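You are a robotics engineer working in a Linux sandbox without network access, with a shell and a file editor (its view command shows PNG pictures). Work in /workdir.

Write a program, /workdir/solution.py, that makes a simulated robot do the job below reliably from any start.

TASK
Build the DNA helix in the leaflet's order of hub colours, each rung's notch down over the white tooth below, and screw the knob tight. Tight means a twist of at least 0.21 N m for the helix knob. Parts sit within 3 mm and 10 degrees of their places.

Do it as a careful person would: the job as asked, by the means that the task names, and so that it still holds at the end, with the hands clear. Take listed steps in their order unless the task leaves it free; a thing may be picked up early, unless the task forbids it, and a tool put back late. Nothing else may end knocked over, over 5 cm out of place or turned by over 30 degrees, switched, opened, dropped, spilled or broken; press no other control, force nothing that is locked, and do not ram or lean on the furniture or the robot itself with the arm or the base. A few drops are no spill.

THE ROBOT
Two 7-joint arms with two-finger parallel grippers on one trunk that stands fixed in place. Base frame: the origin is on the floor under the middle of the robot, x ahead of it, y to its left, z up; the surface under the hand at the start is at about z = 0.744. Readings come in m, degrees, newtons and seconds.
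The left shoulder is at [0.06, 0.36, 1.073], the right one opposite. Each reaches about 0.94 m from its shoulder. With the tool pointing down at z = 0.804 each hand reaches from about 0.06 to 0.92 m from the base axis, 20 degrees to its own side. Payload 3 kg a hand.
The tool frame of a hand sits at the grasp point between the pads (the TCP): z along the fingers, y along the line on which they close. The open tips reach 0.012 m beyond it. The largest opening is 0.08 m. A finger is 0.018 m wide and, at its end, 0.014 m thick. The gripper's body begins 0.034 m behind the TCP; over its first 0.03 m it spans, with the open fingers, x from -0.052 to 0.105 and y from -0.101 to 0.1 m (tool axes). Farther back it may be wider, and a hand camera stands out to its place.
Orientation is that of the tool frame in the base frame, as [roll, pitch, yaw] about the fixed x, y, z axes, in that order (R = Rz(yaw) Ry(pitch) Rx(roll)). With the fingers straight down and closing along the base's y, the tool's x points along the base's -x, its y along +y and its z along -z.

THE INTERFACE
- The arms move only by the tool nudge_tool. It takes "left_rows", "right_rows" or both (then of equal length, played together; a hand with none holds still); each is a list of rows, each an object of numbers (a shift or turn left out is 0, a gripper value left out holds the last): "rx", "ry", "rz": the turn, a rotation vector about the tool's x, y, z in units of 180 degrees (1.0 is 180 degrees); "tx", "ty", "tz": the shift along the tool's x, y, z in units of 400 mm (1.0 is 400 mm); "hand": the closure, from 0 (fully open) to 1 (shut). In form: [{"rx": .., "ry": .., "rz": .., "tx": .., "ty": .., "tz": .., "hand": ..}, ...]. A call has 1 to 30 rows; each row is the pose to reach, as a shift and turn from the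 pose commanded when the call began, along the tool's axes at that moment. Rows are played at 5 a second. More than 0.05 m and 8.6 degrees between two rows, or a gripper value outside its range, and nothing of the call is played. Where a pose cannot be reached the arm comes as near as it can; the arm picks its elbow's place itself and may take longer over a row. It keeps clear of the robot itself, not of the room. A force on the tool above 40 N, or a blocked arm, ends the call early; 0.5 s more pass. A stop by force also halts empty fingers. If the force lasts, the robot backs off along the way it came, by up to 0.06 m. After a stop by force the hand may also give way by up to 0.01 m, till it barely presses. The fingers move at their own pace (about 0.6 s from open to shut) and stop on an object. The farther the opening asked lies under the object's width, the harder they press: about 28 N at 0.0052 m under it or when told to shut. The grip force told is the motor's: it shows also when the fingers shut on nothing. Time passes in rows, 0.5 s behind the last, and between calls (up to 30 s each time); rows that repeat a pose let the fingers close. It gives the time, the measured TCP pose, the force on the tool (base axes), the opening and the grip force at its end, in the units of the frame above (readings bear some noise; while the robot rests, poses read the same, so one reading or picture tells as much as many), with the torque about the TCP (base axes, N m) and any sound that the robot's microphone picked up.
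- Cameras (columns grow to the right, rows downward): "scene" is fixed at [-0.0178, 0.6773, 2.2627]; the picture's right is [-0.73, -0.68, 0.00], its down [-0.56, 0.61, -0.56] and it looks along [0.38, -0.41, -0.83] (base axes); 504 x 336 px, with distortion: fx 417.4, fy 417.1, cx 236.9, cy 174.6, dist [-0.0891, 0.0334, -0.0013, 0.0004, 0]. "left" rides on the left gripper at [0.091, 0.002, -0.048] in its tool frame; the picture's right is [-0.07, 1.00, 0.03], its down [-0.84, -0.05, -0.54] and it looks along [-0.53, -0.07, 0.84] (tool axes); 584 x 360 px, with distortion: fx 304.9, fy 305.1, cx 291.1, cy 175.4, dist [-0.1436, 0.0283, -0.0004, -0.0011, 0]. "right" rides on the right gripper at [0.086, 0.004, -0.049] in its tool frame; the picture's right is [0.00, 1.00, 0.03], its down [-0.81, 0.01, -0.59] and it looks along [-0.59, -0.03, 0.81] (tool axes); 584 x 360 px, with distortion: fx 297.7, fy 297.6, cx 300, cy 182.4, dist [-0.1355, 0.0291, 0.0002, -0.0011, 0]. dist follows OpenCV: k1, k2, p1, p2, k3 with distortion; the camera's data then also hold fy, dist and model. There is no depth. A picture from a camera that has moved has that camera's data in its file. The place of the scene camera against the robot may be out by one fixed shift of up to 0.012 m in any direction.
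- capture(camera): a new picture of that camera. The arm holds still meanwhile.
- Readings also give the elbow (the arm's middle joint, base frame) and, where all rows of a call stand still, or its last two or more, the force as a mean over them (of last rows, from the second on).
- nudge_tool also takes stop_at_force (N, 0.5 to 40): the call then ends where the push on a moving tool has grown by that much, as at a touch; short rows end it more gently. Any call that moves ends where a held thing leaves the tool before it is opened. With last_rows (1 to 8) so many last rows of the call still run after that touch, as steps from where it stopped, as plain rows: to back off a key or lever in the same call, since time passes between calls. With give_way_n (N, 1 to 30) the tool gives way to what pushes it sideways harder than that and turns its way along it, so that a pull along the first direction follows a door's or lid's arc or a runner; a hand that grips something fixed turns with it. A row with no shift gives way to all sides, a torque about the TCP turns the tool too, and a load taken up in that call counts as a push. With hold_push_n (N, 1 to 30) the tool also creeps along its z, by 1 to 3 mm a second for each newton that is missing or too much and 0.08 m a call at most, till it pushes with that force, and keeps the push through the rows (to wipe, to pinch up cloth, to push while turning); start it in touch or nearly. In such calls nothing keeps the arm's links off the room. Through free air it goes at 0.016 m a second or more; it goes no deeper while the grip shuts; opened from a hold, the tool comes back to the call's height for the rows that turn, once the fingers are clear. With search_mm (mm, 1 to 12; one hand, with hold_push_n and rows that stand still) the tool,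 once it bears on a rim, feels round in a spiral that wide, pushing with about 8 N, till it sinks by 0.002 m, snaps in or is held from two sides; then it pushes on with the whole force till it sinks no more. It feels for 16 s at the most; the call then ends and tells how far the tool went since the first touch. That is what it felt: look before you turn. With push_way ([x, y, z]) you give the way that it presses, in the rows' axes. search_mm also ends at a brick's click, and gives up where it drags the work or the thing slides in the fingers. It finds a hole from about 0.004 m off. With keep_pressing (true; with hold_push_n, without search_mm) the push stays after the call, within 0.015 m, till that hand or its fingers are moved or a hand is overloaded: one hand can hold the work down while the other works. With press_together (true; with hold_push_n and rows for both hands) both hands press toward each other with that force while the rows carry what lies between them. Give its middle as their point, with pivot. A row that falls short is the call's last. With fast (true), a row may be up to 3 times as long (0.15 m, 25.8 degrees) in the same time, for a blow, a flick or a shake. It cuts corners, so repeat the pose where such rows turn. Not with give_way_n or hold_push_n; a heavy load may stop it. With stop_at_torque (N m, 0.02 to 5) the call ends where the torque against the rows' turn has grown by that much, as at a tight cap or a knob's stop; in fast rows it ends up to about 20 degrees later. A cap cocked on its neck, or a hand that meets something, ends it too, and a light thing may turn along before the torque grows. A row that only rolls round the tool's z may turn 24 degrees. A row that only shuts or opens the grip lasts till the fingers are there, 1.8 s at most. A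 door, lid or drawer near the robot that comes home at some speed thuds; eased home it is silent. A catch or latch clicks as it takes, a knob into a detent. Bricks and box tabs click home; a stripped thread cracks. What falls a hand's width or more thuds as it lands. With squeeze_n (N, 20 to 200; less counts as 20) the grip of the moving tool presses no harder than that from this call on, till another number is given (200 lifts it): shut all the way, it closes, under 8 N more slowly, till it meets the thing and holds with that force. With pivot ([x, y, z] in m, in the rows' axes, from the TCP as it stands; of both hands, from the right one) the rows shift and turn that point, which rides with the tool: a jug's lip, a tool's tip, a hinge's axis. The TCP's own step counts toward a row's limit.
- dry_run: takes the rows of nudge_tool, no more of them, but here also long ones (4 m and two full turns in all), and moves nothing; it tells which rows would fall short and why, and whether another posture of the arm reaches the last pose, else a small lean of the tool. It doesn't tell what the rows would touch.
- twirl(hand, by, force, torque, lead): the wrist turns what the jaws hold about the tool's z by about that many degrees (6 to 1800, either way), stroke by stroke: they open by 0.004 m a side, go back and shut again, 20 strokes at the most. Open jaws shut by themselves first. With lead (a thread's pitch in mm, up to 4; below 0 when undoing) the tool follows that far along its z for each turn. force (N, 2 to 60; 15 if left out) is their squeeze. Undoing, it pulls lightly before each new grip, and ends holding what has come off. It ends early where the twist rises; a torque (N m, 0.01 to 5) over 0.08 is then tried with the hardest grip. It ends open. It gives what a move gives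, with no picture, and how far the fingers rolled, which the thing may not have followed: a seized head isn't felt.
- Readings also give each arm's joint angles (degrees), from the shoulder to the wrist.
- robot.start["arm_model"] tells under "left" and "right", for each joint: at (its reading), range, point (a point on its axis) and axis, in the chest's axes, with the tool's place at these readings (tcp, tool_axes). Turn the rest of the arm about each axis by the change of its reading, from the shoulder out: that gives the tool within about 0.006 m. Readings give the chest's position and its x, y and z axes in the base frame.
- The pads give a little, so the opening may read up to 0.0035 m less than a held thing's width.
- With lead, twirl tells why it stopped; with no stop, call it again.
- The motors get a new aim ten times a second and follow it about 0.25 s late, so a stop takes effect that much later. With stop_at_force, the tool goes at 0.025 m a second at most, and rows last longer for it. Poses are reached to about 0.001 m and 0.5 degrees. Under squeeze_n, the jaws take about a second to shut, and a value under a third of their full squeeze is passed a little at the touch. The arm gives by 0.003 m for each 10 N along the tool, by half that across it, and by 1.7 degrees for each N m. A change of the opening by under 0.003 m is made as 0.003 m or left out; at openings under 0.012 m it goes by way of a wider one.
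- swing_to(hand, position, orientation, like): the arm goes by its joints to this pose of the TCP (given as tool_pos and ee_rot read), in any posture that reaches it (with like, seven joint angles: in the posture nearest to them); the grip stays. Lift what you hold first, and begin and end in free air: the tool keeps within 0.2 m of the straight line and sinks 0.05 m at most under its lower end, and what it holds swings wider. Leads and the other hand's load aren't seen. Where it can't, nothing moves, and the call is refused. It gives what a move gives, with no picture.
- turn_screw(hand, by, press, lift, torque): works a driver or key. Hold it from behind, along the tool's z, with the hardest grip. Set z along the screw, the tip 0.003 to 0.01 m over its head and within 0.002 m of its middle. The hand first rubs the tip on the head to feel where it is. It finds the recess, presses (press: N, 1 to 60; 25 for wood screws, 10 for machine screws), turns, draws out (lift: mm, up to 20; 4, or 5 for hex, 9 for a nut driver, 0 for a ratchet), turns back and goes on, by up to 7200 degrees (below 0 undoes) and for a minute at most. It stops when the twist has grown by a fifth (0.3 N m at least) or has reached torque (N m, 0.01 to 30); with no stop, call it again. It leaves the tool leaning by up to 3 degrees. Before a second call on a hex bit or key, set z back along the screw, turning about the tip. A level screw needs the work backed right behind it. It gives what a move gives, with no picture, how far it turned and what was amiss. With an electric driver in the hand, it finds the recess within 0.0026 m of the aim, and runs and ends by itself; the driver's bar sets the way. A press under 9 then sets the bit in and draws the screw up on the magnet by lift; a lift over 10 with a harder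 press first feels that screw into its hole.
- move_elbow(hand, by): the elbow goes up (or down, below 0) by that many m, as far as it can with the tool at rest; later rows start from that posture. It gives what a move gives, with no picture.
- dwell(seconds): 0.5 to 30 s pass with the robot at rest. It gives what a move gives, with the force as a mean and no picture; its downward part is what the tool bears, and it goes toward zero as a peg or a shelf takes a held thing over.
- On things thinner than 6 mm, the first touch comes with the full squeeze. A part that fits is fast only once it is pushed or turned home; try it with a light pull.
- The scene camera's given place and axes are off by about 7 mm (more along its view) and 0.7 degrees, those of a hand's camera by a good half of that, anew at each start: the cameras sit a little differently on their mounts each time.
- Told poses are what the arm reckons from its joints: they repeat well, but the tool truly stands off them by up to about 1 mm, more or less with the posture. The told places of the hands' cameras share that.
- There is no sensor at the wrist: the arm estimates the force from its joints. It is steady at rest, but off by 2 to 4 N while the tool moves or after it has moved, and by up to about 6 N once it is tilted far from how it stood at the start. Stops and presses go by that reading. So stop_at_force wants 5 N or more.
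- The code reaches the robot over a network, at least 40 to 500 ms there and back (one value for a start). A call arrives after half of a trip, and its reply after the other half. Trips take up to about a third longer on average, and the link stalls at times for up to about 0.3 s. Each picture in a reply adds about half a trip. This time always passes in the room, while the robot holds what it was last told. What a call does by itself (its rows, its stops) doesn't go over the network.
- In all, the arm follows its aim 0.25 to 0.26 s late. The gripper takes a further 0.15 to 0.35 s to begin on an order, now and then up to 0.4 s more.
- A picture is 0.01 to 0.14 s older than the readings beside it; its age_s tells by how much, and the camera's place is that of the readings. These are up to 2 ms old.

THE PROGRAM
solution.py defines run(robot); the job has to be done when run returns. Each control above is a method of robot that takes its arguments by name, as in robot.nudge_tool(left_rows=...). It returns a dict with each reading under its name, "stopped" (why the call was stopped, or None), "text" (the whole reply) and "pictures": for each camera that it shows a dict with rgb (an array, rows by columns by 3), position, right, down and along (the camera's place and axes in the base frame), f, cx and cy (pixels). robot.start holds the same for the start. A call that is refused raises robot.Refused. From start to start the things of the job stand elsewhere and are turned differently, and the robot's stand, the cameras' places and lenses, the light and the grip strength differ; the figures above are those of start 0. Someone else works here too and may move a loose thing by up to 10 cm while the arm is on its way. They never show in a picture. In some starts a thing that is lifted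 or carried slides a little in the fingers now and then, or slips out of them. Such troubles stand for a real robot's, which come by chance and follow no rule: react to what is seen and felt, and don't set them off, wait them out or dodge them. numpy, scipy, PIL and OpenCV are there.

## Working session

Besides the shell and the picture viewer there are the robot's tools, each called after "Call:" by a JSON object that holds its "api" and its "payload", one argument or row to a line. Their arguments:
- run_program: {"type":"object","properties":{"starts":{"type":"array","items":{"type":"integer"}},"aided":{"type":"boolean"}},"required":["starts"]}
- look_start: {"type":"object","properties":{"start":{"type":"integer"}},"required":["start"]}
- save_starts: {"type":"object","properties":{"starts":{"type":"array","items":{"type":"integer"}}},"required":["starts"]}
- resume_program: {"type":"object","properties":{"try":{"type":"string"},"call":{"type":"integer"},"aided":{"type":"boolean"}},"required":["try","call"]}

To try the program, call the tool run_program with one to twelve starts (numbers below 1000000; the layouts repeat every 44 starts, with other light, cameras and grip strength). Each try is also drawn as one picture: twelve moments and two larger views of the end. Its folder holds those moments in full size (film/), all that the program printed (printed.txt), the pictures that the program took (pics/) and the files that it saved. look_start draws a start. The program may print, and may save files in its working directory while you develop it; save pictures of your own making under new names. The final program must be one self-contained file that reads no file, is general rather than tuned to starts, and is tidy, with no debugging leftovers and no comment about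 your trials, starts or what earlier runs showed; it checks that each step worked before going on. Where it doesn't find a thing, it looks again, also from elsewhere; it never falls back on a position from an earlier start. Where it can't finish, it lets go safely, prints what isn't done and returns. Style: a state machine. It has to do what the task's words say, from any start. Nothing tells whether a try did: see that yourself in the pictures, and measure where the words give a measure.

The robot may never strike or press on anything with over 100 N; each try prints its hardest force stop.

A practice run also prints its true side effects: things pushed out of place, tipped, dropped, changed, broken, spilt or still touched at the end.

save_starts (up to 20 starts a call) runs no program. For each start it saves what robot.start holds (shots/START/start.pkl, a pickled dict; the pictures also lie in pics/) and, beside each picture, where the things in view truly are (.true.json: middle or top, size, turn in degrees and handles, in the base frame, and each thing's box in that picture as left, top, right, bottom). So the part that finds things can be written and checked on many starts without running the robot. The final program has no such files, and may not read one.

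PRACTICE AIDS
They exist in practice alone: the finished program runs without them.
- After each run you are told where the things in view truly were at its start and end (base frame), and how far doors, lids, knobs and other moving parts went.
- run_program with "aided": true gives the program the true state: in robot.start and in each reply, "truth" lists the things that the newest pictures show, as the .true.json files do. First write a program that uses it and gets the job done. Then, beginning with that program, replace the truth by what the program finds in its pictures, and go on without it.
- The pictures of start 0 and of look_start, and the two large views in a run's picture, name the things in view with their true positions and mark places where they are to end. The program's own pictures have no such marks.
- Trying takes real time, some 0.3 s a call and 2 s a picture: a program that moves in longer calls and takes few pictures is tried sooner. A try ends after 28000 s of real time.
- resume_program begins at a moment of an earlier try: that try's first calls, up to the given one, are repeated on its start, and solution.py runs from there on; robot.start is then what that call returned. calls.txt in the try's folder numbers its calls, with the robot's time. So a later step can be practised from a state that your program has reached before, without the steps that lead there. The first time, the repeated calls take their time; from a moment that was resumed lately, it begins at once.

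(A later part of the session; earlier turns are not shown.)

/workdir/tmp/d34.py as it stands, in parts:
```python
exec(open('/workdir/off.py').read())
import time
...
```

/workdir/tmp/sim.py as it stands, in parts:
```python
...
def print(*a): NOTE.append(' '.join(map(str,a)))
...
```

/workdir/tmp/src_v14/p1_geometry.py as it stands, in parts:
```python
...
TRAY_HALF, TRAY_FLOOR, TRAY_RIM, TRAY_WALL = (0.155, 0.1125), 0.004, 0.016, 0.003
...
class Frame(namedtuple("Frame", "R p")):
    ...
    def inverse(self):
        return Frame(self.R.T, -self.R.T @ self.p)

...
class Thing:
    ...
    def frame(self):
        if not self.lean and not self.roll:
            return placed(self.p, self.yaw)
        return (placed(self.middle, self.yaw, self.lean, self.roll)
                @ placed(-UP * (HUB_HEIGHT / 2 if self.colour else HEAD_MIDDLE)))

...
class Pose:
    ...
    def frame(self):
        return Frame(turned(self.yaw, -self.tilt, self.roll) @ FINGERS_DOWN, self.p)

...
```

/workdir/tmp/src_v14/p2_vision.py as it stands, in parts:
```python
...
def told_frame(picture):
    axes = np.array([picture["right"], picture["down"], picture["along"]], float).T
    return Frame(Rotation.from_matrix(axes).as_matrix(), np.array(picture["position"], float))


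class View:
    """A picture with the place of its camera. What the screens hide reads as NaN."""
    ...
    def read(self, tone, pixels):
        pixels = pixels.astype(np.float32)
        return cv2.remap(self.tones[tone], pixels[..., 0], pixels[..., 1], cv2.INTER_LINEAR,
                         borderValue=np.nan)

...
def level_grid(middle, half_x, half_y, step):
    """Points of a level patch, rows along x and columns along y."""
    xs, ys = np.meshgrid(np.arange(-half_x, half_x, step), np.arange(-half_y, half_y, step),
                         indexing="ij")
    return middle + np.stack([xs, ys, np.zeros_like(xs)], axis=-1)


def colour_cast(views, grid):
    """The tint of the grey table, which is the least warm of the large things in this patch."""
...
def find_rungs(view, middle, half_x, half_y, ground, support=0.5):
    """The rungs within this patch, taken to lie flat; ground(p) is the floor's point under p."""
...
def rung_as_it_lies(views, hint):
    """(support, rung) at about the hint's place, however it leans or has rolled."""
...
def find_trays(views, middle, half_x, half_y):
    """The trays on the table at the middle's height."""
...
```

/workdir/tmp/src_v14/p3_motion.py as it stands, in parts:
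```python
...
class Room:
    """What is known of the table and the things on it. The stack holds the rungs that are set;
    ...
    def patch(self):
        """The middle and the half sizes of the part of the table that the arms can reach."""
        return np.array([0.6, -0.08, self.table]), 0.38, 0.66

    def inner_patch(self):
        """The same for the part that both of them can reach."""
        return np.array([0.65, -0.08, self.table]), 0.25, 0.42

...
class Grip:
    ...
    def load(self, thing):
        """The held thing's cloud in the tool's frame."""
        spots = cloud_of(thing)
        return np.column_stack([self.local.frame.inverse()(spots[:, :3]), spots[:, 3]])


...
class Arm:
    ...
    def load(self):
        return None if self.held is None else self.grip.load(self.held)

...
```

View /workdir/tmp/w.png

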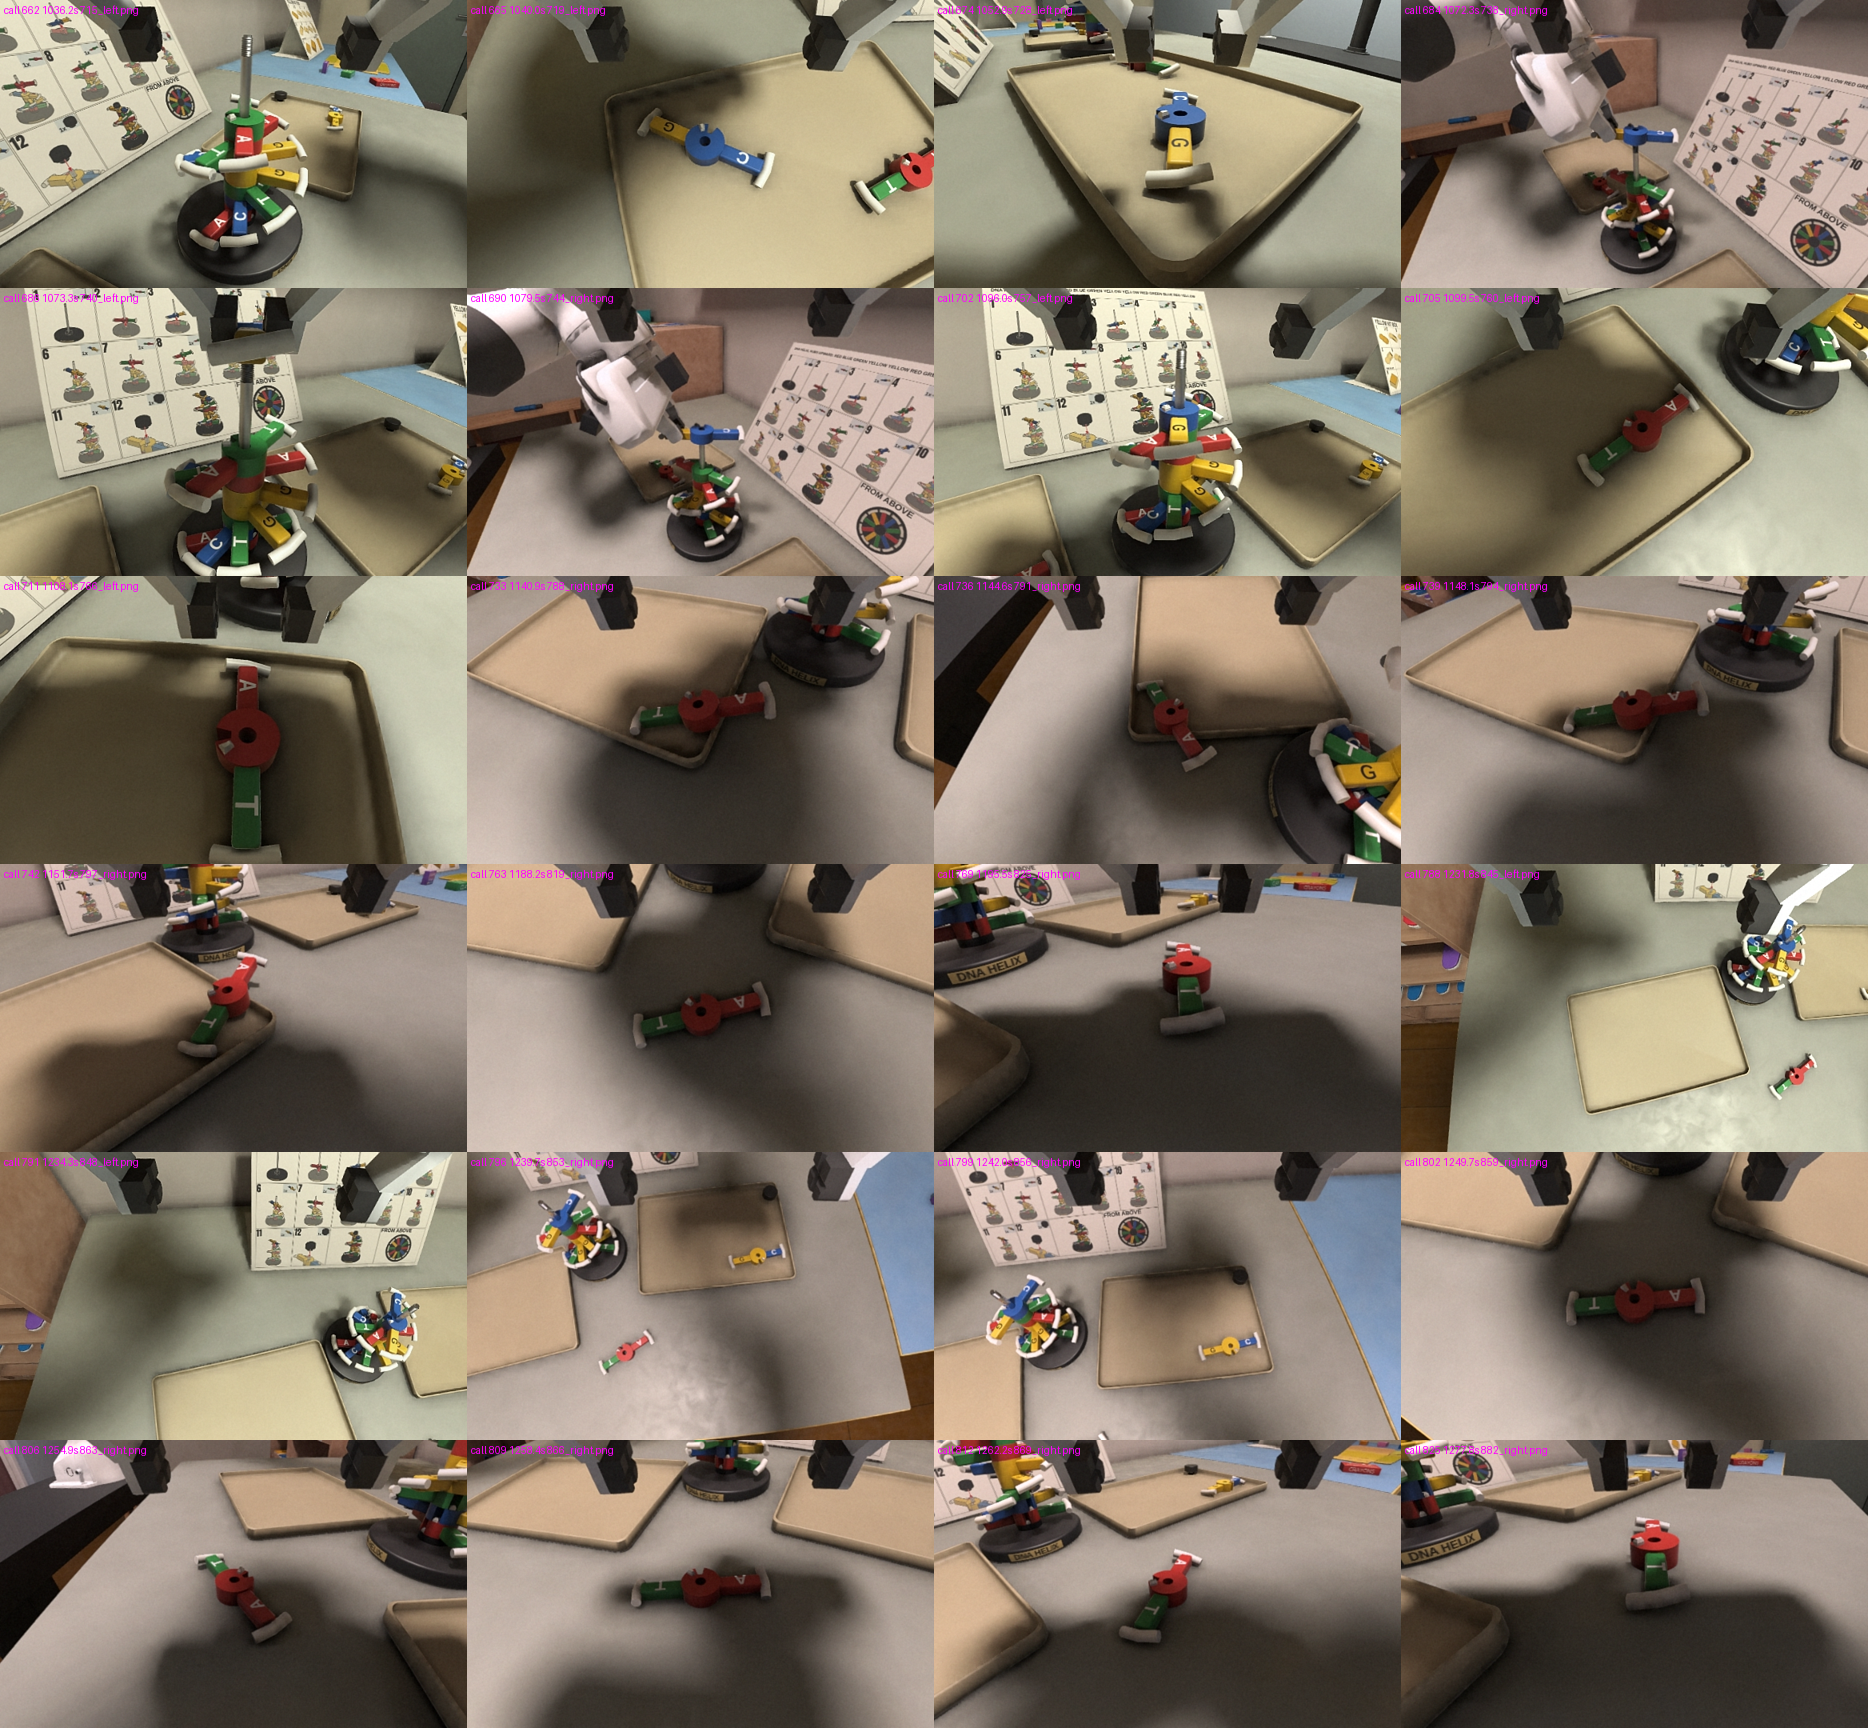

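```bash
cd /workdir && ls -l --time-style=full-iso runs/053_*/film.png | awk '{print $7,$9}'; cat > tmp/t41.py <<'EOF'
exec(open('/workdir/off.py').read())
def view(name):
    path=f'/workdir/runs/053_start7213/pics/{name}.png'
    pic = json.load(open(path[:-4] + '.json')); pic['rgb'] = np.array(Image.open(path).convert('RGB'))
    v=View(pic, told_frame(pic), np.ones(3))
    return pic
table=0.7497
room=Room(table=table)
casts={}
for h,n in (('left','845_left'),('right','853_right')):
    p=view(n); casts[h]=colour_cast([View(p,told_frame(p),np.ones(3))], level_grid(*room.inner_patch(),0.005))
def V(n):
    p=view(n); return View(p,told_frame(p),casts[n.split('_')[1]])
vs=[V(n) for n in ('845_left','848_left','853_right','856_right')]
trays=find_trays(vs,*room.patch()); print(trays)
print('shift', trays[0].p[:2]-(0.672,0.215), trays[1].p[:2]-(0.672,0.215))
for n in ('760_left','766_left','788_right','791_right','819_right'):
    print(n, find_rungs(V(n),*room.patch(),room.ground,0.15))
r=find_rungs(V('788_right'),*room.patch(),room.ground,0.15)[0]
s,r=rung_as_it_lies([V(n) for n in ('788_right','791_right','794_right','797_right')], r); print(s,r)
t=max(trays,key=lambda t:t.p[1])
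print('T cap in tray frame', t.frame.inverse()(r.frame([(0.056,-.0165,0),(0.056,0,0),(0.056,.0165,0)])), TRAY_HALF)
EOF
python3 tmp/t41.py
```

```text
00:00:00.000000000 runs/053_start34/film.png
00:00:00.000000000 runs/053_start7052/film.png
00:00:00.000000000 runs/053_start7106/film.png
00:00:00.000000000 runs/053_start7162/film.png
00:00:00.000000000 runs/053_start7213/film.png
00:00:00.000000000 runs/053_start7219/film.png
00:00:00.000000000 runs/053_start7267/film.png
00:00:00.000000000 runs/053_start7321/film.png
00:00:00.000000000 runs/053_start7375/film.png
00:00:00.000000000 runs/053_start7422/film.png
00:00:00.000000000 runs/053_start7474/film.png
00:00:00.000000000 runs/053_start7500/film.png
[Thing(p=array([0.5508, 0.1422, 0.7497]), yaw=np.float64(105.36015988347395), colour='', lean=0.0, roll=0.0), Thing(p=array([ 0.7117, -0.2942,  0.7497]), yaw=np.float64(95.60954531960839), colour='', lean=0.0, roll=0.0)]
shift [-0.1212 -0.0728] [ 0.0397 -0.5092]
760_left [Thing(p=array([0.6579, 0.1205, 0.7497]), yaw=np.float64(109.41464173679861), colour='red', lean=0.0, roll=0.0)]
766_left [Thing(p=array([0.6577, 0.1172, 0.7497]), yaw=np.float64(109.30185382649317), colour='red', lean=0.0, roll=0.0)]
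788_right [Thing(p=array([ 0.5276, -0.0058,  0.7497]), yaw=np.float64(135.96557343248196), colour='red', lean=0.0, roll=0.0)]
791_right [Thing(p=array([ 0.5202, -0.0039,  0.7497]), yaw=np.float64(130.26030196185974), colour='red', lean=0.0, roll=0.0), Thing(p=array([ 0.7175, -0.0331,  0.7497]), yaw=np.float64(-120.69781626838073), colour='yellow', lean=0.0, roll=0.0)]
819_right [Thing(p=array([ 0.4883, -0.138 ,  0.7497]), yaw=np.float64(130.8124744793251), colour='red', lean=0.0, roll=0.0)]
0.7370517928286853 Thing(p=array([ 0.522 , -0.0095,  0.7558]), yaw=np.float64(129.05912823975655), colour='red', lean=np.float64(10.120552613612546), roll=np.float64(3.724166386095135))
T cap in tray frame [[-0.0831  0.0749 -0.0018]
 [-0.0895  0.09   -0.0007]
 [-0.096   0.1052  0.0003]] (0.155, 0.1125)
```

```bash
cd /workdir && echo "tilts at sight_held >=7"; grep -H "fit sight_held" runs/*/log.txt | awk '{for(i=1;i<=NF;i++) if($i=="tilt") t=$(i+1); if (t+0>=8) print}' | cut -c1-230 | tail -50; echo "tilts after pick"; grep -H "pick True" runs/0[345]*/log.txt | awk '{t=0; for(i=1;i<=NF;i++) if($i=="tilt") t=$(i+1); if (t+0>=6 && t+0<60) print}' | cut -c1-200 | tail -50; grep -h "pick True" runs/0[345]*/log.txt | wc -l
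```

```text
tilts at sight_held >=7
runs/035_start41/log.txt:[773 1183s] fit sight_held d [ 6.5  0.  -1.4] [0.  0.6 0. ] sup 0.75 12 | at [ 0.6809 -0.046   0.9473] 120.0 true [0.681, -0.048, 0.956] yaw 99.0 tilt 13 z [0.941, 0.971]
runs/044_start34/log.txt:[936 1443s] fit sight_held d [-4.9  0.   0.6] [-0.  -0.8 -0. ] sup 0.21 94 | at [ 0.5935 -0.0738  0.9153] 124.5 true [0.592, -0.073, 0.933] yaw 125.0 tilt 13 z [0.91, 0.955]
runs/050_start34/log.txt:[665 1049s] fit sight_held d [-1.5 -0.  -1.5] [-0.  -0.9  0. ] sup 0.22 102 | at [ 0.5918 -0.0712  0.9123] 123.0 true [0.591, -0.07, 0.93] yaw 123.0 tilt 10 z [0.91, 0.949]
runs/052_start34/log.txt:[715 1125s] fit sight_held d [-1.2 -0.   5.1] [0. 3. 0.] sup 0.58 93 | at [ 0.589  -0.0683  0.9175] 158.0 true [0.589, -0.068, 0.928] yaw 158.0 tilt 9 z [0.909, 0.946]
tilts after pick
runs/032_start12/log.txt:[714 1459s] pick True right w 0.0114 tilt 0.0 op 0.028 cost 0.0 true [0.551, 0.175, 0.803] yaw -13.0 tilt 11 z [0.782, 0.823]
runs/032_start12/log.txt:[1139 2378s] pick True right w 0.0114 tilt 0.0 op 0.028 cost 0.0 true [0.66, -0.022, 0.803] yaw 9.0 tilt 12 z [0.781, 0.824]
runs/034_start28/log.txt:[399 675s] pick True right w 0.0114 tilt 0.0 op 0.028 cost 0.0 true [0.724, -0.181, 0.787] yaw 112.0 tilt 12 z [0.765, 0.809]
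runs/035_start43/log.txt:[136 246s] pick True right w 0.0114 tilt 0.0 op 0.028 cost 0.0 true [0.679, -0.351, 0.797] yaw 74.0 tilt 8 z [0.779, 0.815]
runs/039_start180/log.txt:[605 956s] pick True right w 0.0114 tilt 0.0 op 0.028 cost 0.0 true [0.657, -0.215, 0.818] yaw 24.0 tilt 11 z [0.797, 0.838]
runs/039_start38/log.txt:[896 1552s] pick True right w 0.0114 tilt 0.0 op 0.021 cost 0.3 true [0.705, -0.343, 0.796] yaw -91.0 tilt 11 z [0.775, 0.817]
runs/042_start4403/log.txt:[263 426s] pick True left w 0.0114 tilt 0.0 op 0.028 cost 0.0 true [0.82, 0.307, 0.787] yaw -83.0 tilt 25 z [0.753, 0.82]
runs/042_start4449/log.txt:[420 840s] pick True left w 0.0114 tilt 0.0 op 0.028 cost 0.0 true [0.686, 0.243, 0.783] yaw -101.0 tilt 10 z [0.762, 0.803]
runs/043_start34/log.txt:[1343 2061s] pick True right w 0.031 tilt 0.0 op 0.05 cost 0.0 true [0.729, -0.455, 0.795] yaw -168.0 tilt 6 z [0.783, 0.808]
runs/052_start4403/log.txt:[426 734s] pick True right w 0.0114 tilt 0.0 op 0.028 cost 0.0 true [0.65, -0.142, 0.81] yaw 45.0 tilt 10 z [0.79, 0.83]
runs/052_start4403/log.txt:[781 1359s] pick True left w 0.0114 tilt 27.0 op 0.026 cost 0.0 true [0.819, 0.31, 0.79] yaw -82.0 tilt 16 z [0.764, 0.816]
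runs/052_start6618/log.txt:[831 1359s] pick True left w 0.0114 tilt 0.0 op 0.028 cost 0.0 true [0.5, 0.051, 0.777] yaw -1.0 tilt 20 z [0.747, 0.806]
1390
```

```bash
cd /workdir && cat dev.py | head -120; for x in "042_start4403 257 285" "052_start6618 825 850" "052_start4403 775 795"; do set -- $x; echo "== $1"; awk -v a=$2 -v b=$3 '{n=substr($1,2)+0} n>=a && n<=b' runs/$1/log.txt | cut -c1-200; done
```

```text
# ======================= development logging only (never part of the final file)
import pickle, time, traceback, inspect, builtins
np.set_printoptions(precision=4, suppress=True, linewidth=200)
_log = open('log.txt', 'w'); _T = {'truth': [], 'n': 0, 'job': None, 'clock': 0, 'state': ''}
def L(*a):
    _log.write(f"[{_T['n']} {_T['clock']:.0f}s] " + ' '.join(str(x) for x in a) + '\n'); _log.flush()
def print(*a):
    e = __import__('sys').exc_info()[1]
    if e and not isinstance(e, Trouble): L('EXC', traceback.format_exc())
    L('PRINT', *a); builtins.print(f"[{_T['n']}]", *a)
def near_truth(p, name='helix rung'):
    T = [t for t in _T['truth'] if t['name'] == name]
    return min(T, key=lambda t: np.linalg.norm(np.array(t['centre']) - p - UP * .009)) if T else None
def brief(t): return None if t is None else f"{t['centre']} yaw {t['yaw']} tilt {t['tilt']} z {t['foot_top_z']}"
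class Spy:
    def __init__(s, r): s.r = r; s.start = r.start; s.Refused = r.Refused
    def __getattr__(s, name):
        def f(**k):
            rep = getattr(s.r, name)(**k); _T['n'] += 1
            if rep.get('truth'):
                old = {(t['name'], tuple(t['centre'])) for t in _T['truth']}
                _T['truth'] = rep['truth']
            _T['clock'] = rep.get('clock', _T['clock'])
            if name == 'capture':
                _T['pic'] = _T.get('pic', 0) + 1; L('  capture', k['camera'], _T['pic'])
                if _T['job']:
                    d = _plain(_T['job']); d.update(pic=rep['pictures'][k['camera']], hand=k['camera'], state=_T['state'], who=[f.function for f in inspect.stack()[1:9]])
                    pickle.dump(d, open(f"cap_{_T['n']:04d}_{_T['state']}_{k['camera']}.pkl", 'wb'))
            else:
                h = k.get('hand') or ('left' if 'left_rows' in k else 'right')
                o = {a: b for a, b in k.items() if not a.endswith('rows')}
                L('   ', name[:5], h[0], len(k.get(h + '_rows', [])), o, rep[h + '_tool_pos'], rep[h + '_ee_rot'], 'F', rep[h + '_wrist_force'], 'T', rep[h + '_torque'], 'op', rep[h + '_opening'], 'J', [round(x) for x in rep[h + '_joint angles']], ('STOP ' + rep['stopped'][:90]) if rep['stopped'] else '', [(t['yaw']) for n in ('helix knob', 'helix stand') for t in _T['truth'] if t['name'] == n] if _T['state'] == 'tighten' else '')
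                extra = [l for l in rep['text'].split('\n') if l and not l.startswith(('left', 'right', 'clock', 'chest', 'truth'))]
                if extra and (name != 'nudge_tool' or any(w in rep['text'] for w in ('sound', 'short', 'heard', 'sank'))): L('     TEXT', ' | '.join(extra)[:500])
            return rep
        return f
def spy_on(owner, name, after):
    real = owner[name] if isinstance(owner, dict) else getattr(owner, name)
    def f(*a, **k):
        r = real(*a, **k)
        try: after(r, *a, **k)
        except Exception: L('logfail', name, traceback.format_exc(limit=2))
        return r
    if isinstance(owner, dict): owner[name] = f
    else: setattr(owner, name, f)
def _state(name):
    real = getattr(Job, name)
    def f(self):
        _T['job'] = self; _T['state'] = name; L('STATE', name, 'level', len(self.room.stack))
        try: pickle.dump(_plain(self), open(f"st_{_T['n']:04d}_{name}.pkl", 'wb'))
        except Exception: L('nopickle', traceback.format_exc(limit=1))
        return real(self)
    setattr(Job, name, f)
def _enc(v):
    if isinstance(v, State): return ('State', v.name)
    if isinstance(v, Arm): return ('Arm', v.side)
    if isinstance(v, Frame): return ('Frame', v.R, v.p)
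    if isinstance(v, Pose): return ('Pose', v.p, v.yaw, v.tilt, v.roll)
    if isinstance(v, Thing): return ('Thing', {k: _enc(x) for k, x in v.__dict__.items()})
    if isinstance(v, Grip): return ('Grip', {k: _enc(x) for k, x in v.__dict__.items()})
    if isinstance(v, Room): return ('Room', {k: _enc(x) for k, x in v.__dict__.items()})
    if isinstance(v, (list, deque)): return [_enc(x) for x in v]
    return v
def _plain(job):
    return {'job': {k: _enc(v) for k, v in job.__dict__.items() if k not in ('arms', 'survey_shots')},
            'arms': [{k: _enc(v) for k, v in a.__dict__.items() if k not in ('robot', 'readings')} for a in job.arms],
            'readings': {k: v for k, v in job.arms[0].readings.items() if k.startswith(('left_', 'right_', 'chest'))}, 'truth': _T['truth']}
for _s in State:
    if hasattr(Job, _s.name.lower()): _state(_s.name.lower())
G = globals()
def _stock(r, job, shots):
    R = job.room
    L('stock', r, len(R.rungs), 'rungs', len(R.trays), 'trays; stand', R.stand and R.stand.p, 'knob', R.knob and R.knob.p, 'true', brief(near_truth(np.zeros(3), 'helix knob')))
spy_on(Job, 'take_stock', _stock)
spy_on(Job, 'feel_table', lambda r, job, arm: L('table', arm.side, round(r, 4), brief(near_truth(np.zeros(3), 'helix stand'))))
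spy_on(G, 'fit_mounts', lambda r, s: L('mount', r and [f.p for f in r], Counter(x[0] for x in s)))
spy_on(G, 'read_header', lambda r, *a: L('header', r and (''.join(c[0] for c in r[0]), r[1].p)))
spy_on(G, 'find_tooth', lambda r, v, foot: L('tooth', r, len(v), foot, brief(near_truth(foot, 'helix stand'))))
spy_on(G, 'rod_offset', lambda r, *a: L('rod', r[0], r[1] if r[1] is None else round(r[1] * 1000, 2)))
for _n in ('look_at_rung', 'look_at_knob'): spy_on(Job, _n, lambda r, job, t: L('close', r.colour, r.p, round(r.yaw, 1), round(r.lean), round(r.roll), 'true', brief(near_truth(r.p, 'helix rung' if r.colour else 'helix knob'))))
spy_on(Job, 'pick_up', lambda r, job, arm, g, t: L('pick', r, arm.side, 'w', g.width, 'tilt', g.local.tilt, 'op', g.opening, 'cost', round(g.cost, 2), 'true', brief(near_truth(t.p + UP * .05, 'helix rung' if t.colour else 'helix knob'))))
def _fit(r, views, parts, frame, spread, screens=()):
    who = inspect.stack()[2].function
    if who != 'find_rungs':
        d = frame.inverse() @ r.frame
        L('fit', who, 'd', (d.p * 1000).round(1), Rotation.from_matrix(d.R).as_rotvec(degrees=True).round(1), 'sup', round(r.support, 2), r.seen, '| at', r.frame.p, round(bearing(r.frame.R[:, 0]), 1), 'true', brief(near_truth(r.frame.p, 'helix knob' if len(parts) == 2 else 'helix rung')))
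spy_on(G, 'fit_thing', _fit)
spy_on(G, 'find_threaded', lambda r, v, g, f: L('found_threaded', r, bar_match(v, g.p + UP * BAR_HIGH, g.colour).max()))
def _thr(r, views, goal, foot):
    d = goal.frame.inverse() @ r.frame
    L('threaded', goal.colour, len(views), round(r.support, 2), r.seen, d and ((d.p * 1000).round(1), Rotation.from_matrix(d.R).as_rotvec(degrees=True).round(1)), 'true', brief(near_truth(goal.p)), 'goal yaw', round(wrap(goal.yaw), 1))
spy_on(G, 'fit_threaded', _thr)
def _lost(r, arm):
    if arm.held is not None and not r and not _T.get('lost'): _T['lost'] = 1; L('LOST', arm.held.name, arm.reading('opening'))
    if r: _T['lost'] = 0
spy_on(Arm, 'holds', _lost)
def _odd(r, job, shots):
    for t in _T['truth']:
        if t['name'] in ('helix rung', 'helix knob', 'helix stand') and t['tilt']: L('ODD', t['name'], brief(t))
spy_on(Job, 'take_stock', _odd)
spy_on(Job, 'tighten', lambda r, job: L('twist', job.twists, brief(near_truth(np.zeros(3), 'helix knob')), brief(near_truth(np.zeros(3), 'helix stand'))))
spy_on(Job, 'run_down', lambda r, job: L('rundown', brief(near_truth(np.zeros(3), 'helix knob')), brief(near_truth(np.zeros(3), 'helix stand'))))
spy_on(Job, 'check_knob', lambda r, job: L('knobgap', round(job.knob_gap * 1000, 2), r, brief(near_truth(np.zeros(3), 'helix knob'))))
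spy_on(Job, 'feel_in', lambda r, job, st, d, sp, n: L('feel_in', n, r, (turned(st.yaw).T @ (job.placer.aim.p - st.p) / sp)[:2].round()))
spy_on(G, 'rung_as_it_lies', lambda r, v, h: L('lies', len(v), round(r[0], 2), r[1].middle, round(r[1].yaw), round(r[1].lean, 1), round(r[1].roll, 1), 'letters', round(lettering(v, r[1]), 2)))
spy_on(Job, 'plan_righting', lambda r, j, k: L('righting', r and (r.arm.side, round(r.grip.on(r.thing).tilt), round(r.grip.on(r.target).tilt), round(r.target.lean + r.target.roll), r.grip.local.p)))
spy_on(Job, 'untangle', lambda r, j, a: L('UNTANGLE', a.side))
_run = run
def run(robot):
    t0 = time.process_time()
    try: _run(Spy(robot))
    except Exception: L(traceback.format_exc()); builtins.print(traceback.format_exc()[-150:])
    L('END cpu', round(time.process_time() - t0), 'MB', __import__('resource').getrusage(0).ru_maxrss // 1024); builtins.print('calls', _T['n'], 'clock', _T['clock'])
== 042_start4403
[257 416s]   capture left 61
[257 416s] fit still_there d [-0.  -0.3  0. ] [0.  0.  0.3] sup 0.78 401 | at [0.8191 0.3093 0.7466] -82.0 true [0.819, 0.309, 0.756] yaw -82.0 tilt 0 z [0.746, 0.765]
[258 418s]     nudge l 2 {} [0.8238, 0.2775, 0.7854] [179.8, 0.1, 97.7] F [0.7, -0.4, 0.0] T [-0.01, -0.05, -0.2] op 0.0281 J [0, 63, 10, 63, -10, 55, -72]  
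[259 419s]     nudge l 2 {} [0.8239, 0.2776, 0.7856] [179.8, 0.1, 97.7] F [0.8, -0.4, 0.0] T [-0.02, -0.05, -0.2] op 0.0281 J [0, 63, 10, 63, -10, 55, -72]  
[260 422s]     nudge l 10 {'stop_at_force': 8.0} [0.824, 0.2771, 0.76] [179.8, 0.1, 97.7] F [1.3, 0.7, 0.8] T [-0.14, 0.15, -0.15] op 0.0281 J [0, 66, 10, 61, -11, 54, -72]  
[261 423s]     nudge l 1 {} [0.824, 0.2772, 0.7599] [179.8, 0.1, 97.7] F [1.3, 0.7, 0.9] T [-0.15, 0.15, -0.15] op 0.0111 J [0, 66, 10, 61, -11, 54, -72]  
[262 424s]     nudge l 1 {} [0.824, 0.2772, 0.7599] [179.8, 0.1, 97.7] F [1.3, 0.5, 1.0] T [-0.13, 0.15, -0.15] op 0.0111 J [0, 66, 10, 61, -11, 54, -72]  
[263 426s]     nudge l 6 {} [0.8237, 0.2774, 0.8095] [179.8, 0.1, 97.7] F [1.6, 0.3, -1.2] T [-0.09, 0.22, -0.18] op 0.0109 J [0, 60, 10, 64, -10, 56, -72]  
[263 426s] pick True left w 0.0114 tilt 0.0 op 0.028 cost 0.0 true [0.82, 0.307, 0.787] yaw -83.0 tilt 25 z [0.753, 0.82]
[264 430s]     nudge l 13 {} [0.563, 0.1392, 0.8069] [179.8, -0.1, 176.9] F [3.9, 0.7, 3.3] T [-0.16, 0.54, -0.27] op 0.0109 J [26, 26, -2, 127, 2, 27, 19]  
[265 431s]     nudge l 4 {} [0.5628, 0.1392, 0.7728] [-180.0, -0.5, 177.0] F [3.7, 0.2, 5.7] T [-0.04, 0.69, -0.09] op 0.0111 J [26, 31, -2, 125, 3, 24, 19]  
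[266 434s]     nudge l 12 {'stop_at_force': 6.0} [0.5628, 0.1388, 0.764] [-179.9, -0.6, 177.0] F [2.3, 0.0, 0.1] T [-0.04, 0.2, -0.19] op 0.0111 J [25, 33, -2, 125, 3, 23, 19] STOP stopped in row 9 (l
[267 435s]     nudge l 10 {'stop_at_force': 6.0} [0.5641, 0.1395, 0.7642] [179.9, 0.0, 176.8] F [1.8, 0.5, -0.4] T [-0.21, 0.31, -0.15] op 0.0111 J [26, 33, -2, 125, 2, 22, 19] STOP stopped in row 5 (
[268 437s]     nudge l 1 {} [0.564, 0.1395, 0.7641] [-179.9, 0.5, 176.8] F [1.6, 0.0, -0.6] T [-0.22, 0.21, -0.03] op 0.0281 J [26, 33, -2, 125, 2, 22, 19]  
[269 438s]     nudge l 1 {} [0.5641, 0.1395, 0.7642] [-179.9, 0.5, 176.8] F [1.6, -0.2, -0.6] T [-0.2, 0.22, -0.03] op 0.0281 J [26, 33, -2, 125, 2, 22, 19]  
[270 440s]     nudge l 6 {} [0.5641, 0.1397, 0.814] [-179.9, 0.5, 176.8] F [1.1, 0.2, -0.6] T [-0.07, 0.21, -0.3] op 0.0281 J [26, 25, -2, 127, 2, 27, 19]  
[270 440s] STATE fetch level 0
[271 442s]     nudge l 5 {} [0.528, 0.1317, 0.8623] [179.8, -7.6, 155.3] F [2.0, -0.4, -0.3] T [0.12, 0.25, -0.33] op 0.0281 J [24, 18, 2, 128, -1, 42, 2]  
[272 444s]     nudge l 1 {} [0.5281, 0.1316, 0.8622] [179.8, -7.6, 155.3] F [2.1, -0.3, -0.4] T [0.11, 0.26, -0.33] op 0.0798 J [24, 18, 2, 128, -1, 42, 2]  
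[273 445s]     nudge l 1 {} [0.5281, 0.1316, 0.8622] [179.8, -7.6, 155.3] F [1.9, -0.3, -0.4] T [0.11, 0.25, -0.33] op 0.0798 J [24, 18, 2, 128, -1, 42, 2]  
[274 446s]     nudge l 1 {} [0.5281, 0.1316, 0.8622] [179.8, -7.6, 155.3] F [2.1, -0.3, -0.4] T [0.11, 0.26, -0.33] op 0.0798 J [24, 18, 2, 128, -1, 42, 2]  
[275 446s]   capture left 62
[275 446s] PRINT FETCH: a rung has been moved
[275 446s] STATE recover level 0
[276 448s]     nudge l 2 {'stop_at_force': 8.0} [0.5281, 0.1317, 0.8622] [179.8, -7.6, 155.3] F [2.2, -0.2, -0.4] T [0.11, 0.27, -0.32] op 0.0798 J [24, 18, 2, 128, -1, 42, 2]  
[277 449s]     nudge r 2 {'stop_at_force': 8.0} [0.3807, -0.4507, 1.073] [-179.9, 0.1, -179.9] F [-1.2, 0.1, 0.2] T [-0.05, -0.14, -0.06] op 0.08 J [3, -41, -17, 155, -12, 66, -5]  
[278 452s]     nudge l 12 {} [0.3815, 0.4501, 1.0726] [179.9, -0.1, 179.8] F [0.4, -1.0, 1.2] T [0.04, 0.04, -0.2] op 0.0798 J [0, -40, -14, 154, -10, 66, -7]  
[278 452s] STATE survey level 0
[279 455s]     nudge l 10 {} [0.5606, 0.1697, 1.1177] [179.9, -18.0, 179.8] F [1.4, -1.5, 0.9] T [0.06, 0.12, -0.19] op 0.0798 J [15, 7, 4, 100, 5, 90, 18]  
[280 456s]     nudge l 1 {} [0.5607, 0.1701, 1.1175] [179.9, -18.0, 179.9] F [1.2, -1.4, 0.8] T [0.11, 0.18, -0.09] op 0.0798 J [15, 7, 4, 100, 5, 90, 18]  
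[281 456s]   capture left 63
[282 458s]     nudge l 4 {} [0.6404, 0.1693, 1.1172] [179.9, -3.0, 179.7] F [1.4, -0.5, -0.3] T [0.04, 0.15, -0.05] op 0.0798 J [15, 11, 3, 96, 0, 75, 18]  
[283 459s]     nudge l 1 {} [0.6403, 0.1692, 1.1175] [180.0, -2.9, 179.7] F [1.4, -0.4, -0.2] T [0.03, 0.14, -0.05] op 0.0798 J [15, 11, 3, 96, 0, 75, 18]  
[284 459s]   capture left 64
[285 462s]     nudge r 7 {} [0.5598, -0.2995, 1.1169] [-179.9, -18.2, 179.9] F [-0.4, -0.2, 1.7] T [-0.15, -0.18, 0.04] op 0.08 J [14, 2, -8, 107, 2, 89, 6]  
== 052_start6618
[825 1351s]     nudge l 1 {} [0.4699, 0.052, 0.8024] [179.9, 0.1, 179.4] F [-0.2, 0.6, 0.2] T [-0.11, -0.14, -0.02] op 0.0276 J [30, 23, 6, 134, -6, 23, 41]  
[826 1351s]   capture left 138
[826 1351s] fit still_there d [0.1 0.2 0. ] [0.  0.  0.4] sup 0.77 213 | at [0.5013 0.0514 0.7392] -0.3 true [0.501, 0.052, 0.748] yaw -1.0 tilt 0 z [0.739, 0.758]
[827 1352s]     nudge l 3 {} [0.4702, 0.0516, 0.7779] [179.9, 0.1, 179.4] F [-0.8, 0.9, -0.6] T [-0.21, -0.05, 0.04] op 0.0276 J [31, 27, 5, 133, -7, 20, 42]  
[828 1355s]     nudge l 10 {'stop_at_force': 8.0} [0.4708, 0.0518, 0.7518] [179.9, 0.1, 179.4] F [-1.1, 0.6, 0.9] T [-0.16, -0.24, 0.12] op 0.0276 J [32, 31, 4, 132, -8, 17, 42]  
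[829 1356s]     nudge l 1 {} [0.4708, 0.0518, 0.7519] [179.9, 0.1, 179.4] F [-1.1, 0.4, 1.0] T [-0.16, -0.23, 0.13] op 0.0112 J [32, 31, 4, 132, -8, 17, 42]  
[830 1357s]     nudge l 1 {} [0.4709, 0.0518, 0.7519] [179.9, 0.1, 179.4] F [-1.1, 0.4, 1.0] T [-0.17, -0.24, 0.13] op 0.0112 J [32, 31, 4, 132, -8, 17, 42]  
[831 1359s]     nudge l 6 {} [0.4701, 0.0516, 0.8019] [179.9, 0.0, 179.4] F [1.4, 0.7, -0.8] T [-0.11, 0.01, -0.03] op 0.0109 J [30, 23, 6, 134, -6, 23, 41]  
[831 1359s] pick True left w 0.0114 tilt 0.0 op 0.028 cost 0.0 true [0.5, 0.051, 0.777] yaw -1.0 tilt 20 z [0.747, 0.806]
[832 1361s]     nudge l 7 {} [0.4688, -0.075, 0.8015] [179.9, 0.3, 136.5] F [-0.5, 0.5, -0.4] T [-0.06, 0.07, -0.09] op 0.0109 J [32, 34, 14, 116, -16, 32, 14]  
[833 1363s]     nudge l 4 {} [0.4684, -0.0751, 0.7671] [179.9, 0.5, 136.5] F [-0.3, 2.0, 1.4] T [-0.29, -0.21, 0.23] op 0.0109 J [33, 38, 13, 115, -17, 28, 15]  
[834 1365s]     nudge l 12 {'stop_at_force': 6.0} [0.4691, -0.0754, 0.7613] [179.8, 0.7, 136.5] F [0.5, 0.1, -0.5] T [-0.1, -0.02, 0.11] op 0.0109 J [33, 39, 12, 115, -17, 28, 15] STOP stopped in row 
[835 1366s]     nudge l 10 {'stop_at_force': 6.0} [0.4691, -0.0755, 0.7612] [-179.9, 0.1, 136.5] F [0.2, -0.4, 0.1] T [0.04, -0.06, 0.12] op 0.0109 J [33, 39, 13, 114, -17, 28, 15] STOP stopped in row
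[836 1368s]     nudge l 1 {} [0.4691, -0.0755, 0.7612] [180.0, -0.3, 136.4] F [0.0, 0.7, 0.7] T [-0.07, -0.08, 0.09] op 0.0276 J [33, 39, 13, 114, -17, 29, 14]  
[837 1368s]     nudge l 1 {} [0.4691, -0.0756, 0.7612] [180.0, -0.3, 136.4] F [0.0, 0.7, 0.7] T [-0.07, -0.08, 0.09] op 0.0276 J [33, 39, 13, 114, -17, 29, 14]  
[838 1370s]     nudge l 6 {} [0.4687, -0.075, 0.8112] [-180.0, -0.3, 136.5] F [0.0, 0.0, 0.2] T [-0.13, 0.01, -0.21] op 0.0276 J [31, 33, 15, 116, -15, 34, 13]  
[838 1370s] STATE fetch level 9
[839 1374s]     nudge l 16 {} [0.3816, 0.4487, 1.0726] [-180.0, -0.2, 179.9] F [0.5, 0.7, 0.6] T [-0.24, -0.08, 0.04] op 0.0276 J [-6, -40, -9, 155, -6, 65, -10]  
[840 1378s]     nudge r 15 {} [0.478, -0.101, 0.8593] [180.0, -8.4, -148.4] F [-1.6, -0.8, -1.7] T [-0.09, -0.14, 0.05] op 0.0794 J [30, 15, 2, 133, -1, 41, 1]  
[841 1378s]     nudge r 1 {} [0.478, -0.1014, 0.8595] [180.0, -8.3, -148.4] F [-1.6, -0.8, -1.6] T [-0.06, -0.13, 0.12] op 0.0794 J [30, 15, 2, 133, -1, 41, 1]  
[842 1378s]   capture right 139
[843 1382s]     nudge r 11 {} [0.4957, -0.1655, 0.8386] [179.9, 22.1, -83.4] F [-0.5, -1.6, 0.8] T [0.15, -0.03, 0.09] op 0.0794 J [-9, 16, 30, 143, 37, 23, -111]  
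[844 1383s]     move_ r 0 {'hand': 'right', 'by': 0.3} [0.4956, -0.1655, 0.8386] [179.9, 22.1, -83.4] F [-0.5, -1.7, 0.8] T [0.14, -0.02, 0.1] op 0.0794 J [-9, 16, 30, 143, 37, 23, -111]  
[845 1383s]     nudge r 1 {} [0.4956, -0.1655, 0.8386] [179.9, 22.1, -83.5] F [-0.5, -1.7, 0.8] T [0.15, -0.03, 0.09] op 0.0794 J [-9, 16, 30, 143, 37, 23, -111]  
[846 1383s]   capture right 140
[847 1386s]     nudge r 11 {} [0.4644, -0.1099, 0.8574] [180.0, -0.1, -148.5] F [-0.7, -1.6, -0.4] T [0.09, -0.18, 0.01] op 0.0794 J [32, 11, 0, 142, 0, 27, 0]  
[848 1387s]     nudge r 1 {} [0.4644, -0.1099, 0.8573] [-180.0, 0.0, -148.4] F [-0.7, -1.5, -0.3] T [0.09, -0.19, 0.01] op 0.0794 J [32, 11, 0, 142, 0, 27, 0]  
[849 1387s]   capture right 141
[850 1390s]     nudge r 11 {} [0.431, -0.0557, 0.8382] [-179.9, 21.8, 146.7] F [0.6, -0.7, -0.9] T [-0.03, -0.09, 0.13] op 0.0794 J [74, 16, -32, 142, -35, 22, 109]  
== 052_start4403
[775 1350s]     nudge l 1 {} [0.8143, 0.344, 0.8131] [-179.9, 27.1, 98.1] F [2.4, -1.2, 1.8] T [0.02, 0.23, -0.21] op 0.0256 J [-5, 56, 2, 72, 32, 54, -106]  
[776 1350s]   capture left 133
[776 1350s] fit still_there d [-0.9  0.3  0. ] [0.  0.  0.4] sup 0.76 178 | at [0.8195 0.3099 0.7466] -81.7 true [0.819, 0.309, 0.756] yaw -82.0 tilt 0 z [0.746, 0.765]
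[777 1352s]     nudge l 3 {} [0.8143, 0.3442, 0.7889] [180.0, 27.2, 98.2] F [2.9, -0.7, 2.0] T [-0.01, 0.42, -0.13] op 0.0256 J [-4, 59, 0, 70, 34, 54, -107]  
[778 1355s]     nudge l 10 {'stop_at_force': 8.0} [0.8147, 0.3441, 0.7627] [-179.9, 27.1, 98.1] F [3.0, -0.5, 1.9] T [-0.05, 0.3, -0.05] op 0.0256 J [-4, 62, 1, 68, 34, 52, -108]  
[779 1356s]     nudge l 1 {} [0.8148, 0.3441, 0.7627] [-180.0, 27.1, 98.1] F [3.2, -0.6, 2.2] T [-0.04, 0.3, -0.04] op 0.0111 J [-4, 62, 1, 68, 34, 52, -108]  
[780 1357s]     nudge l 1 {} [0.8147, 0.3441, 0.7627] [-180.0, 27.1, 98.1] F [3.2, -0.6, 2.2] T [-0.04, 0.3, -0.05] op 0.0111 J [-4, 62, 1, 68, 34, 52, -108]  
[781 1359s]     nudge l 6 {} [0.8144, 0.3439, 0.8126] [-179.9, 27.1, 98.2] F [2.3, -0.9, 1.6] T [0.13, 0.2, -0.07] op 0.0111 J [-4, 56, 1, 72, 33, 55, -106]  
[781 1359s] pick True left w 0.0114 tilt 27.0 op 0.026 cost 0.0 true [0.819, 0.31, 0.79] yaw -82.0 tilt 16 z [0.764, 0.816]
[781 1359s] STATE align level 8
[782 1365s]     nudge l 20 {} [0.7419, 0.0883, 0.9777] [-180.0, 27.0, 97.0] F [2.7, -0.1, 1.7] T [-0.16, 0.24, -0.18] op 0.0111 J [13, 33, 6, 90, 29, 50, -83]  
[783 1366s]     nudge l 4 {} [0.7431, 0.0898, 0.9597] [179.8, 27.4, 97.2] F [3.3, 2.2, 4.8] T [-0.2, 0.3, -0.03] op 0.0109 J [12, 34, 6, 90, 30, 48, -84]  
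[784 1367s]     nudge l 2 {} [0.7431, 0.0897, 0.9597] [179.7, 27.4, 97.2] F [3.3, 2.0, 5.0] T [-0.2, 0.3, -0.04] op 0.0109 J [12, 34, 6, 90, 30, 48, -84]  
[785 1369s]     nudge l 2 {} [0.7413, 0.0869, 0.9559] [-180.0, 26.7, 96.8] F [4.0, 0.6, 1.6] T [-0.25, 0.44, -0.29] op 0.0109 J [13, 35, 6, 90, 29, 48, -84]  
[786 1370s]     nudge l 2 {} [0.7413, 0.0869, 0.9561] [-180.0, 26.7, 96.8] F [3.9, 0.7, 1.4] T [-0.26, 0.45, -0.3] op 0.0109 J [13, 35, 6, 90, 29, 48, -84]  
[787 1371s]     nudge l 2 {} [0.7419, 0.0879, 0.9581] [-179.8, 27.2, 96.9] F [3.3, 0.5, 1.0] T [-0.14, 0.39, -0.42] op 0.0109 J [13, 35, 6, 90, 29, 48, -84]  
[788 1374s]     nudge r 13 {} [0.6038, -0.0566, 1.0799] [180.0, 31.9, -143.3] F [-0.3, -1.7, 1.3] T [0.05, 0.02, 0.09] op 0.0798 J [3, 1, 26, 128, 10, 20, -16]  
[789 1376s]     nudge r 1 {} [0.6037, -0.0571, 1.0797] [-180.0, 32.0, -143.3] F [-0.5, -1.5, 0.7] T [0.05, -0.03, 0.07] op 0.0798 J [3, 1, 26, 128, 10, 20, -16]  
[790 1376s]   capture right 134
[790 1376s] fit sight_held d [ 4.9 -0.  -0.4] [ 0.   2.1 -0. ] sup 0.23 99 | at [0.7468 0.0479 0.9413] -83.2 true [0.746, 0.053, 0.942] yaw -83.0 tilt 6 z [0.926, 0.958]
[790 1376s] PRINT ALIGN: the red rung has slid in the fingers
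[790 1376s] STATE recover level 8
[791 1378s]     nudge l 4 {'stop_at_force': 8.0} [0.742, 0.0882, 0.9678] [-179.8, 27.2, 96.9] F [3.3, -0.3, 0.7] T [-0.11, 0.31, -0.22] op 0.0109 J [13, 34, 6, 90, 29, 49, -84]  
[792 1379s]     nudge r 2 {'stop_at_force': 8.0} [0.6037, -0.057, 1.0796] [-180.0, 32.0, -143.3] F [-0.4, -1.5, 0.8] T [0.05, -0.02, 0.09] op 0.0798 J [3, 1, 26, 128, 10, 20, -16]  
[793 1382s]     nudge r 13 {} [0.3812, -0.4494, 1.0734] [179.9, -0.1, -179.9] F [-0.2, 0.1, 0.8] T [-0.04, 0.07, 0.05] op 0.0798 J [-20, -40, 4, 155, 3, 65, -18]  
[794 1389s]     nudge l 30 {} [0.5554, 0.036, 0.8223] [-180.0, 27.3, -135.0] F [2.4, -0.8, -2.4] T [0.07, 0.23, 0.07] op 0.0109 J [84, 42, -46, 120, 2, 28, 89]  
[795 1390s]     nudge l 2 {} [0.5556, 0.0364, 0.8083] [-180.0, 27.3, -135.0] F [2.0, -0.2, -3.1] T [-0.01, 0.11, -0.03] op 0.0109 J [82, 44, -44, 120, 3, 27, 89]  
```

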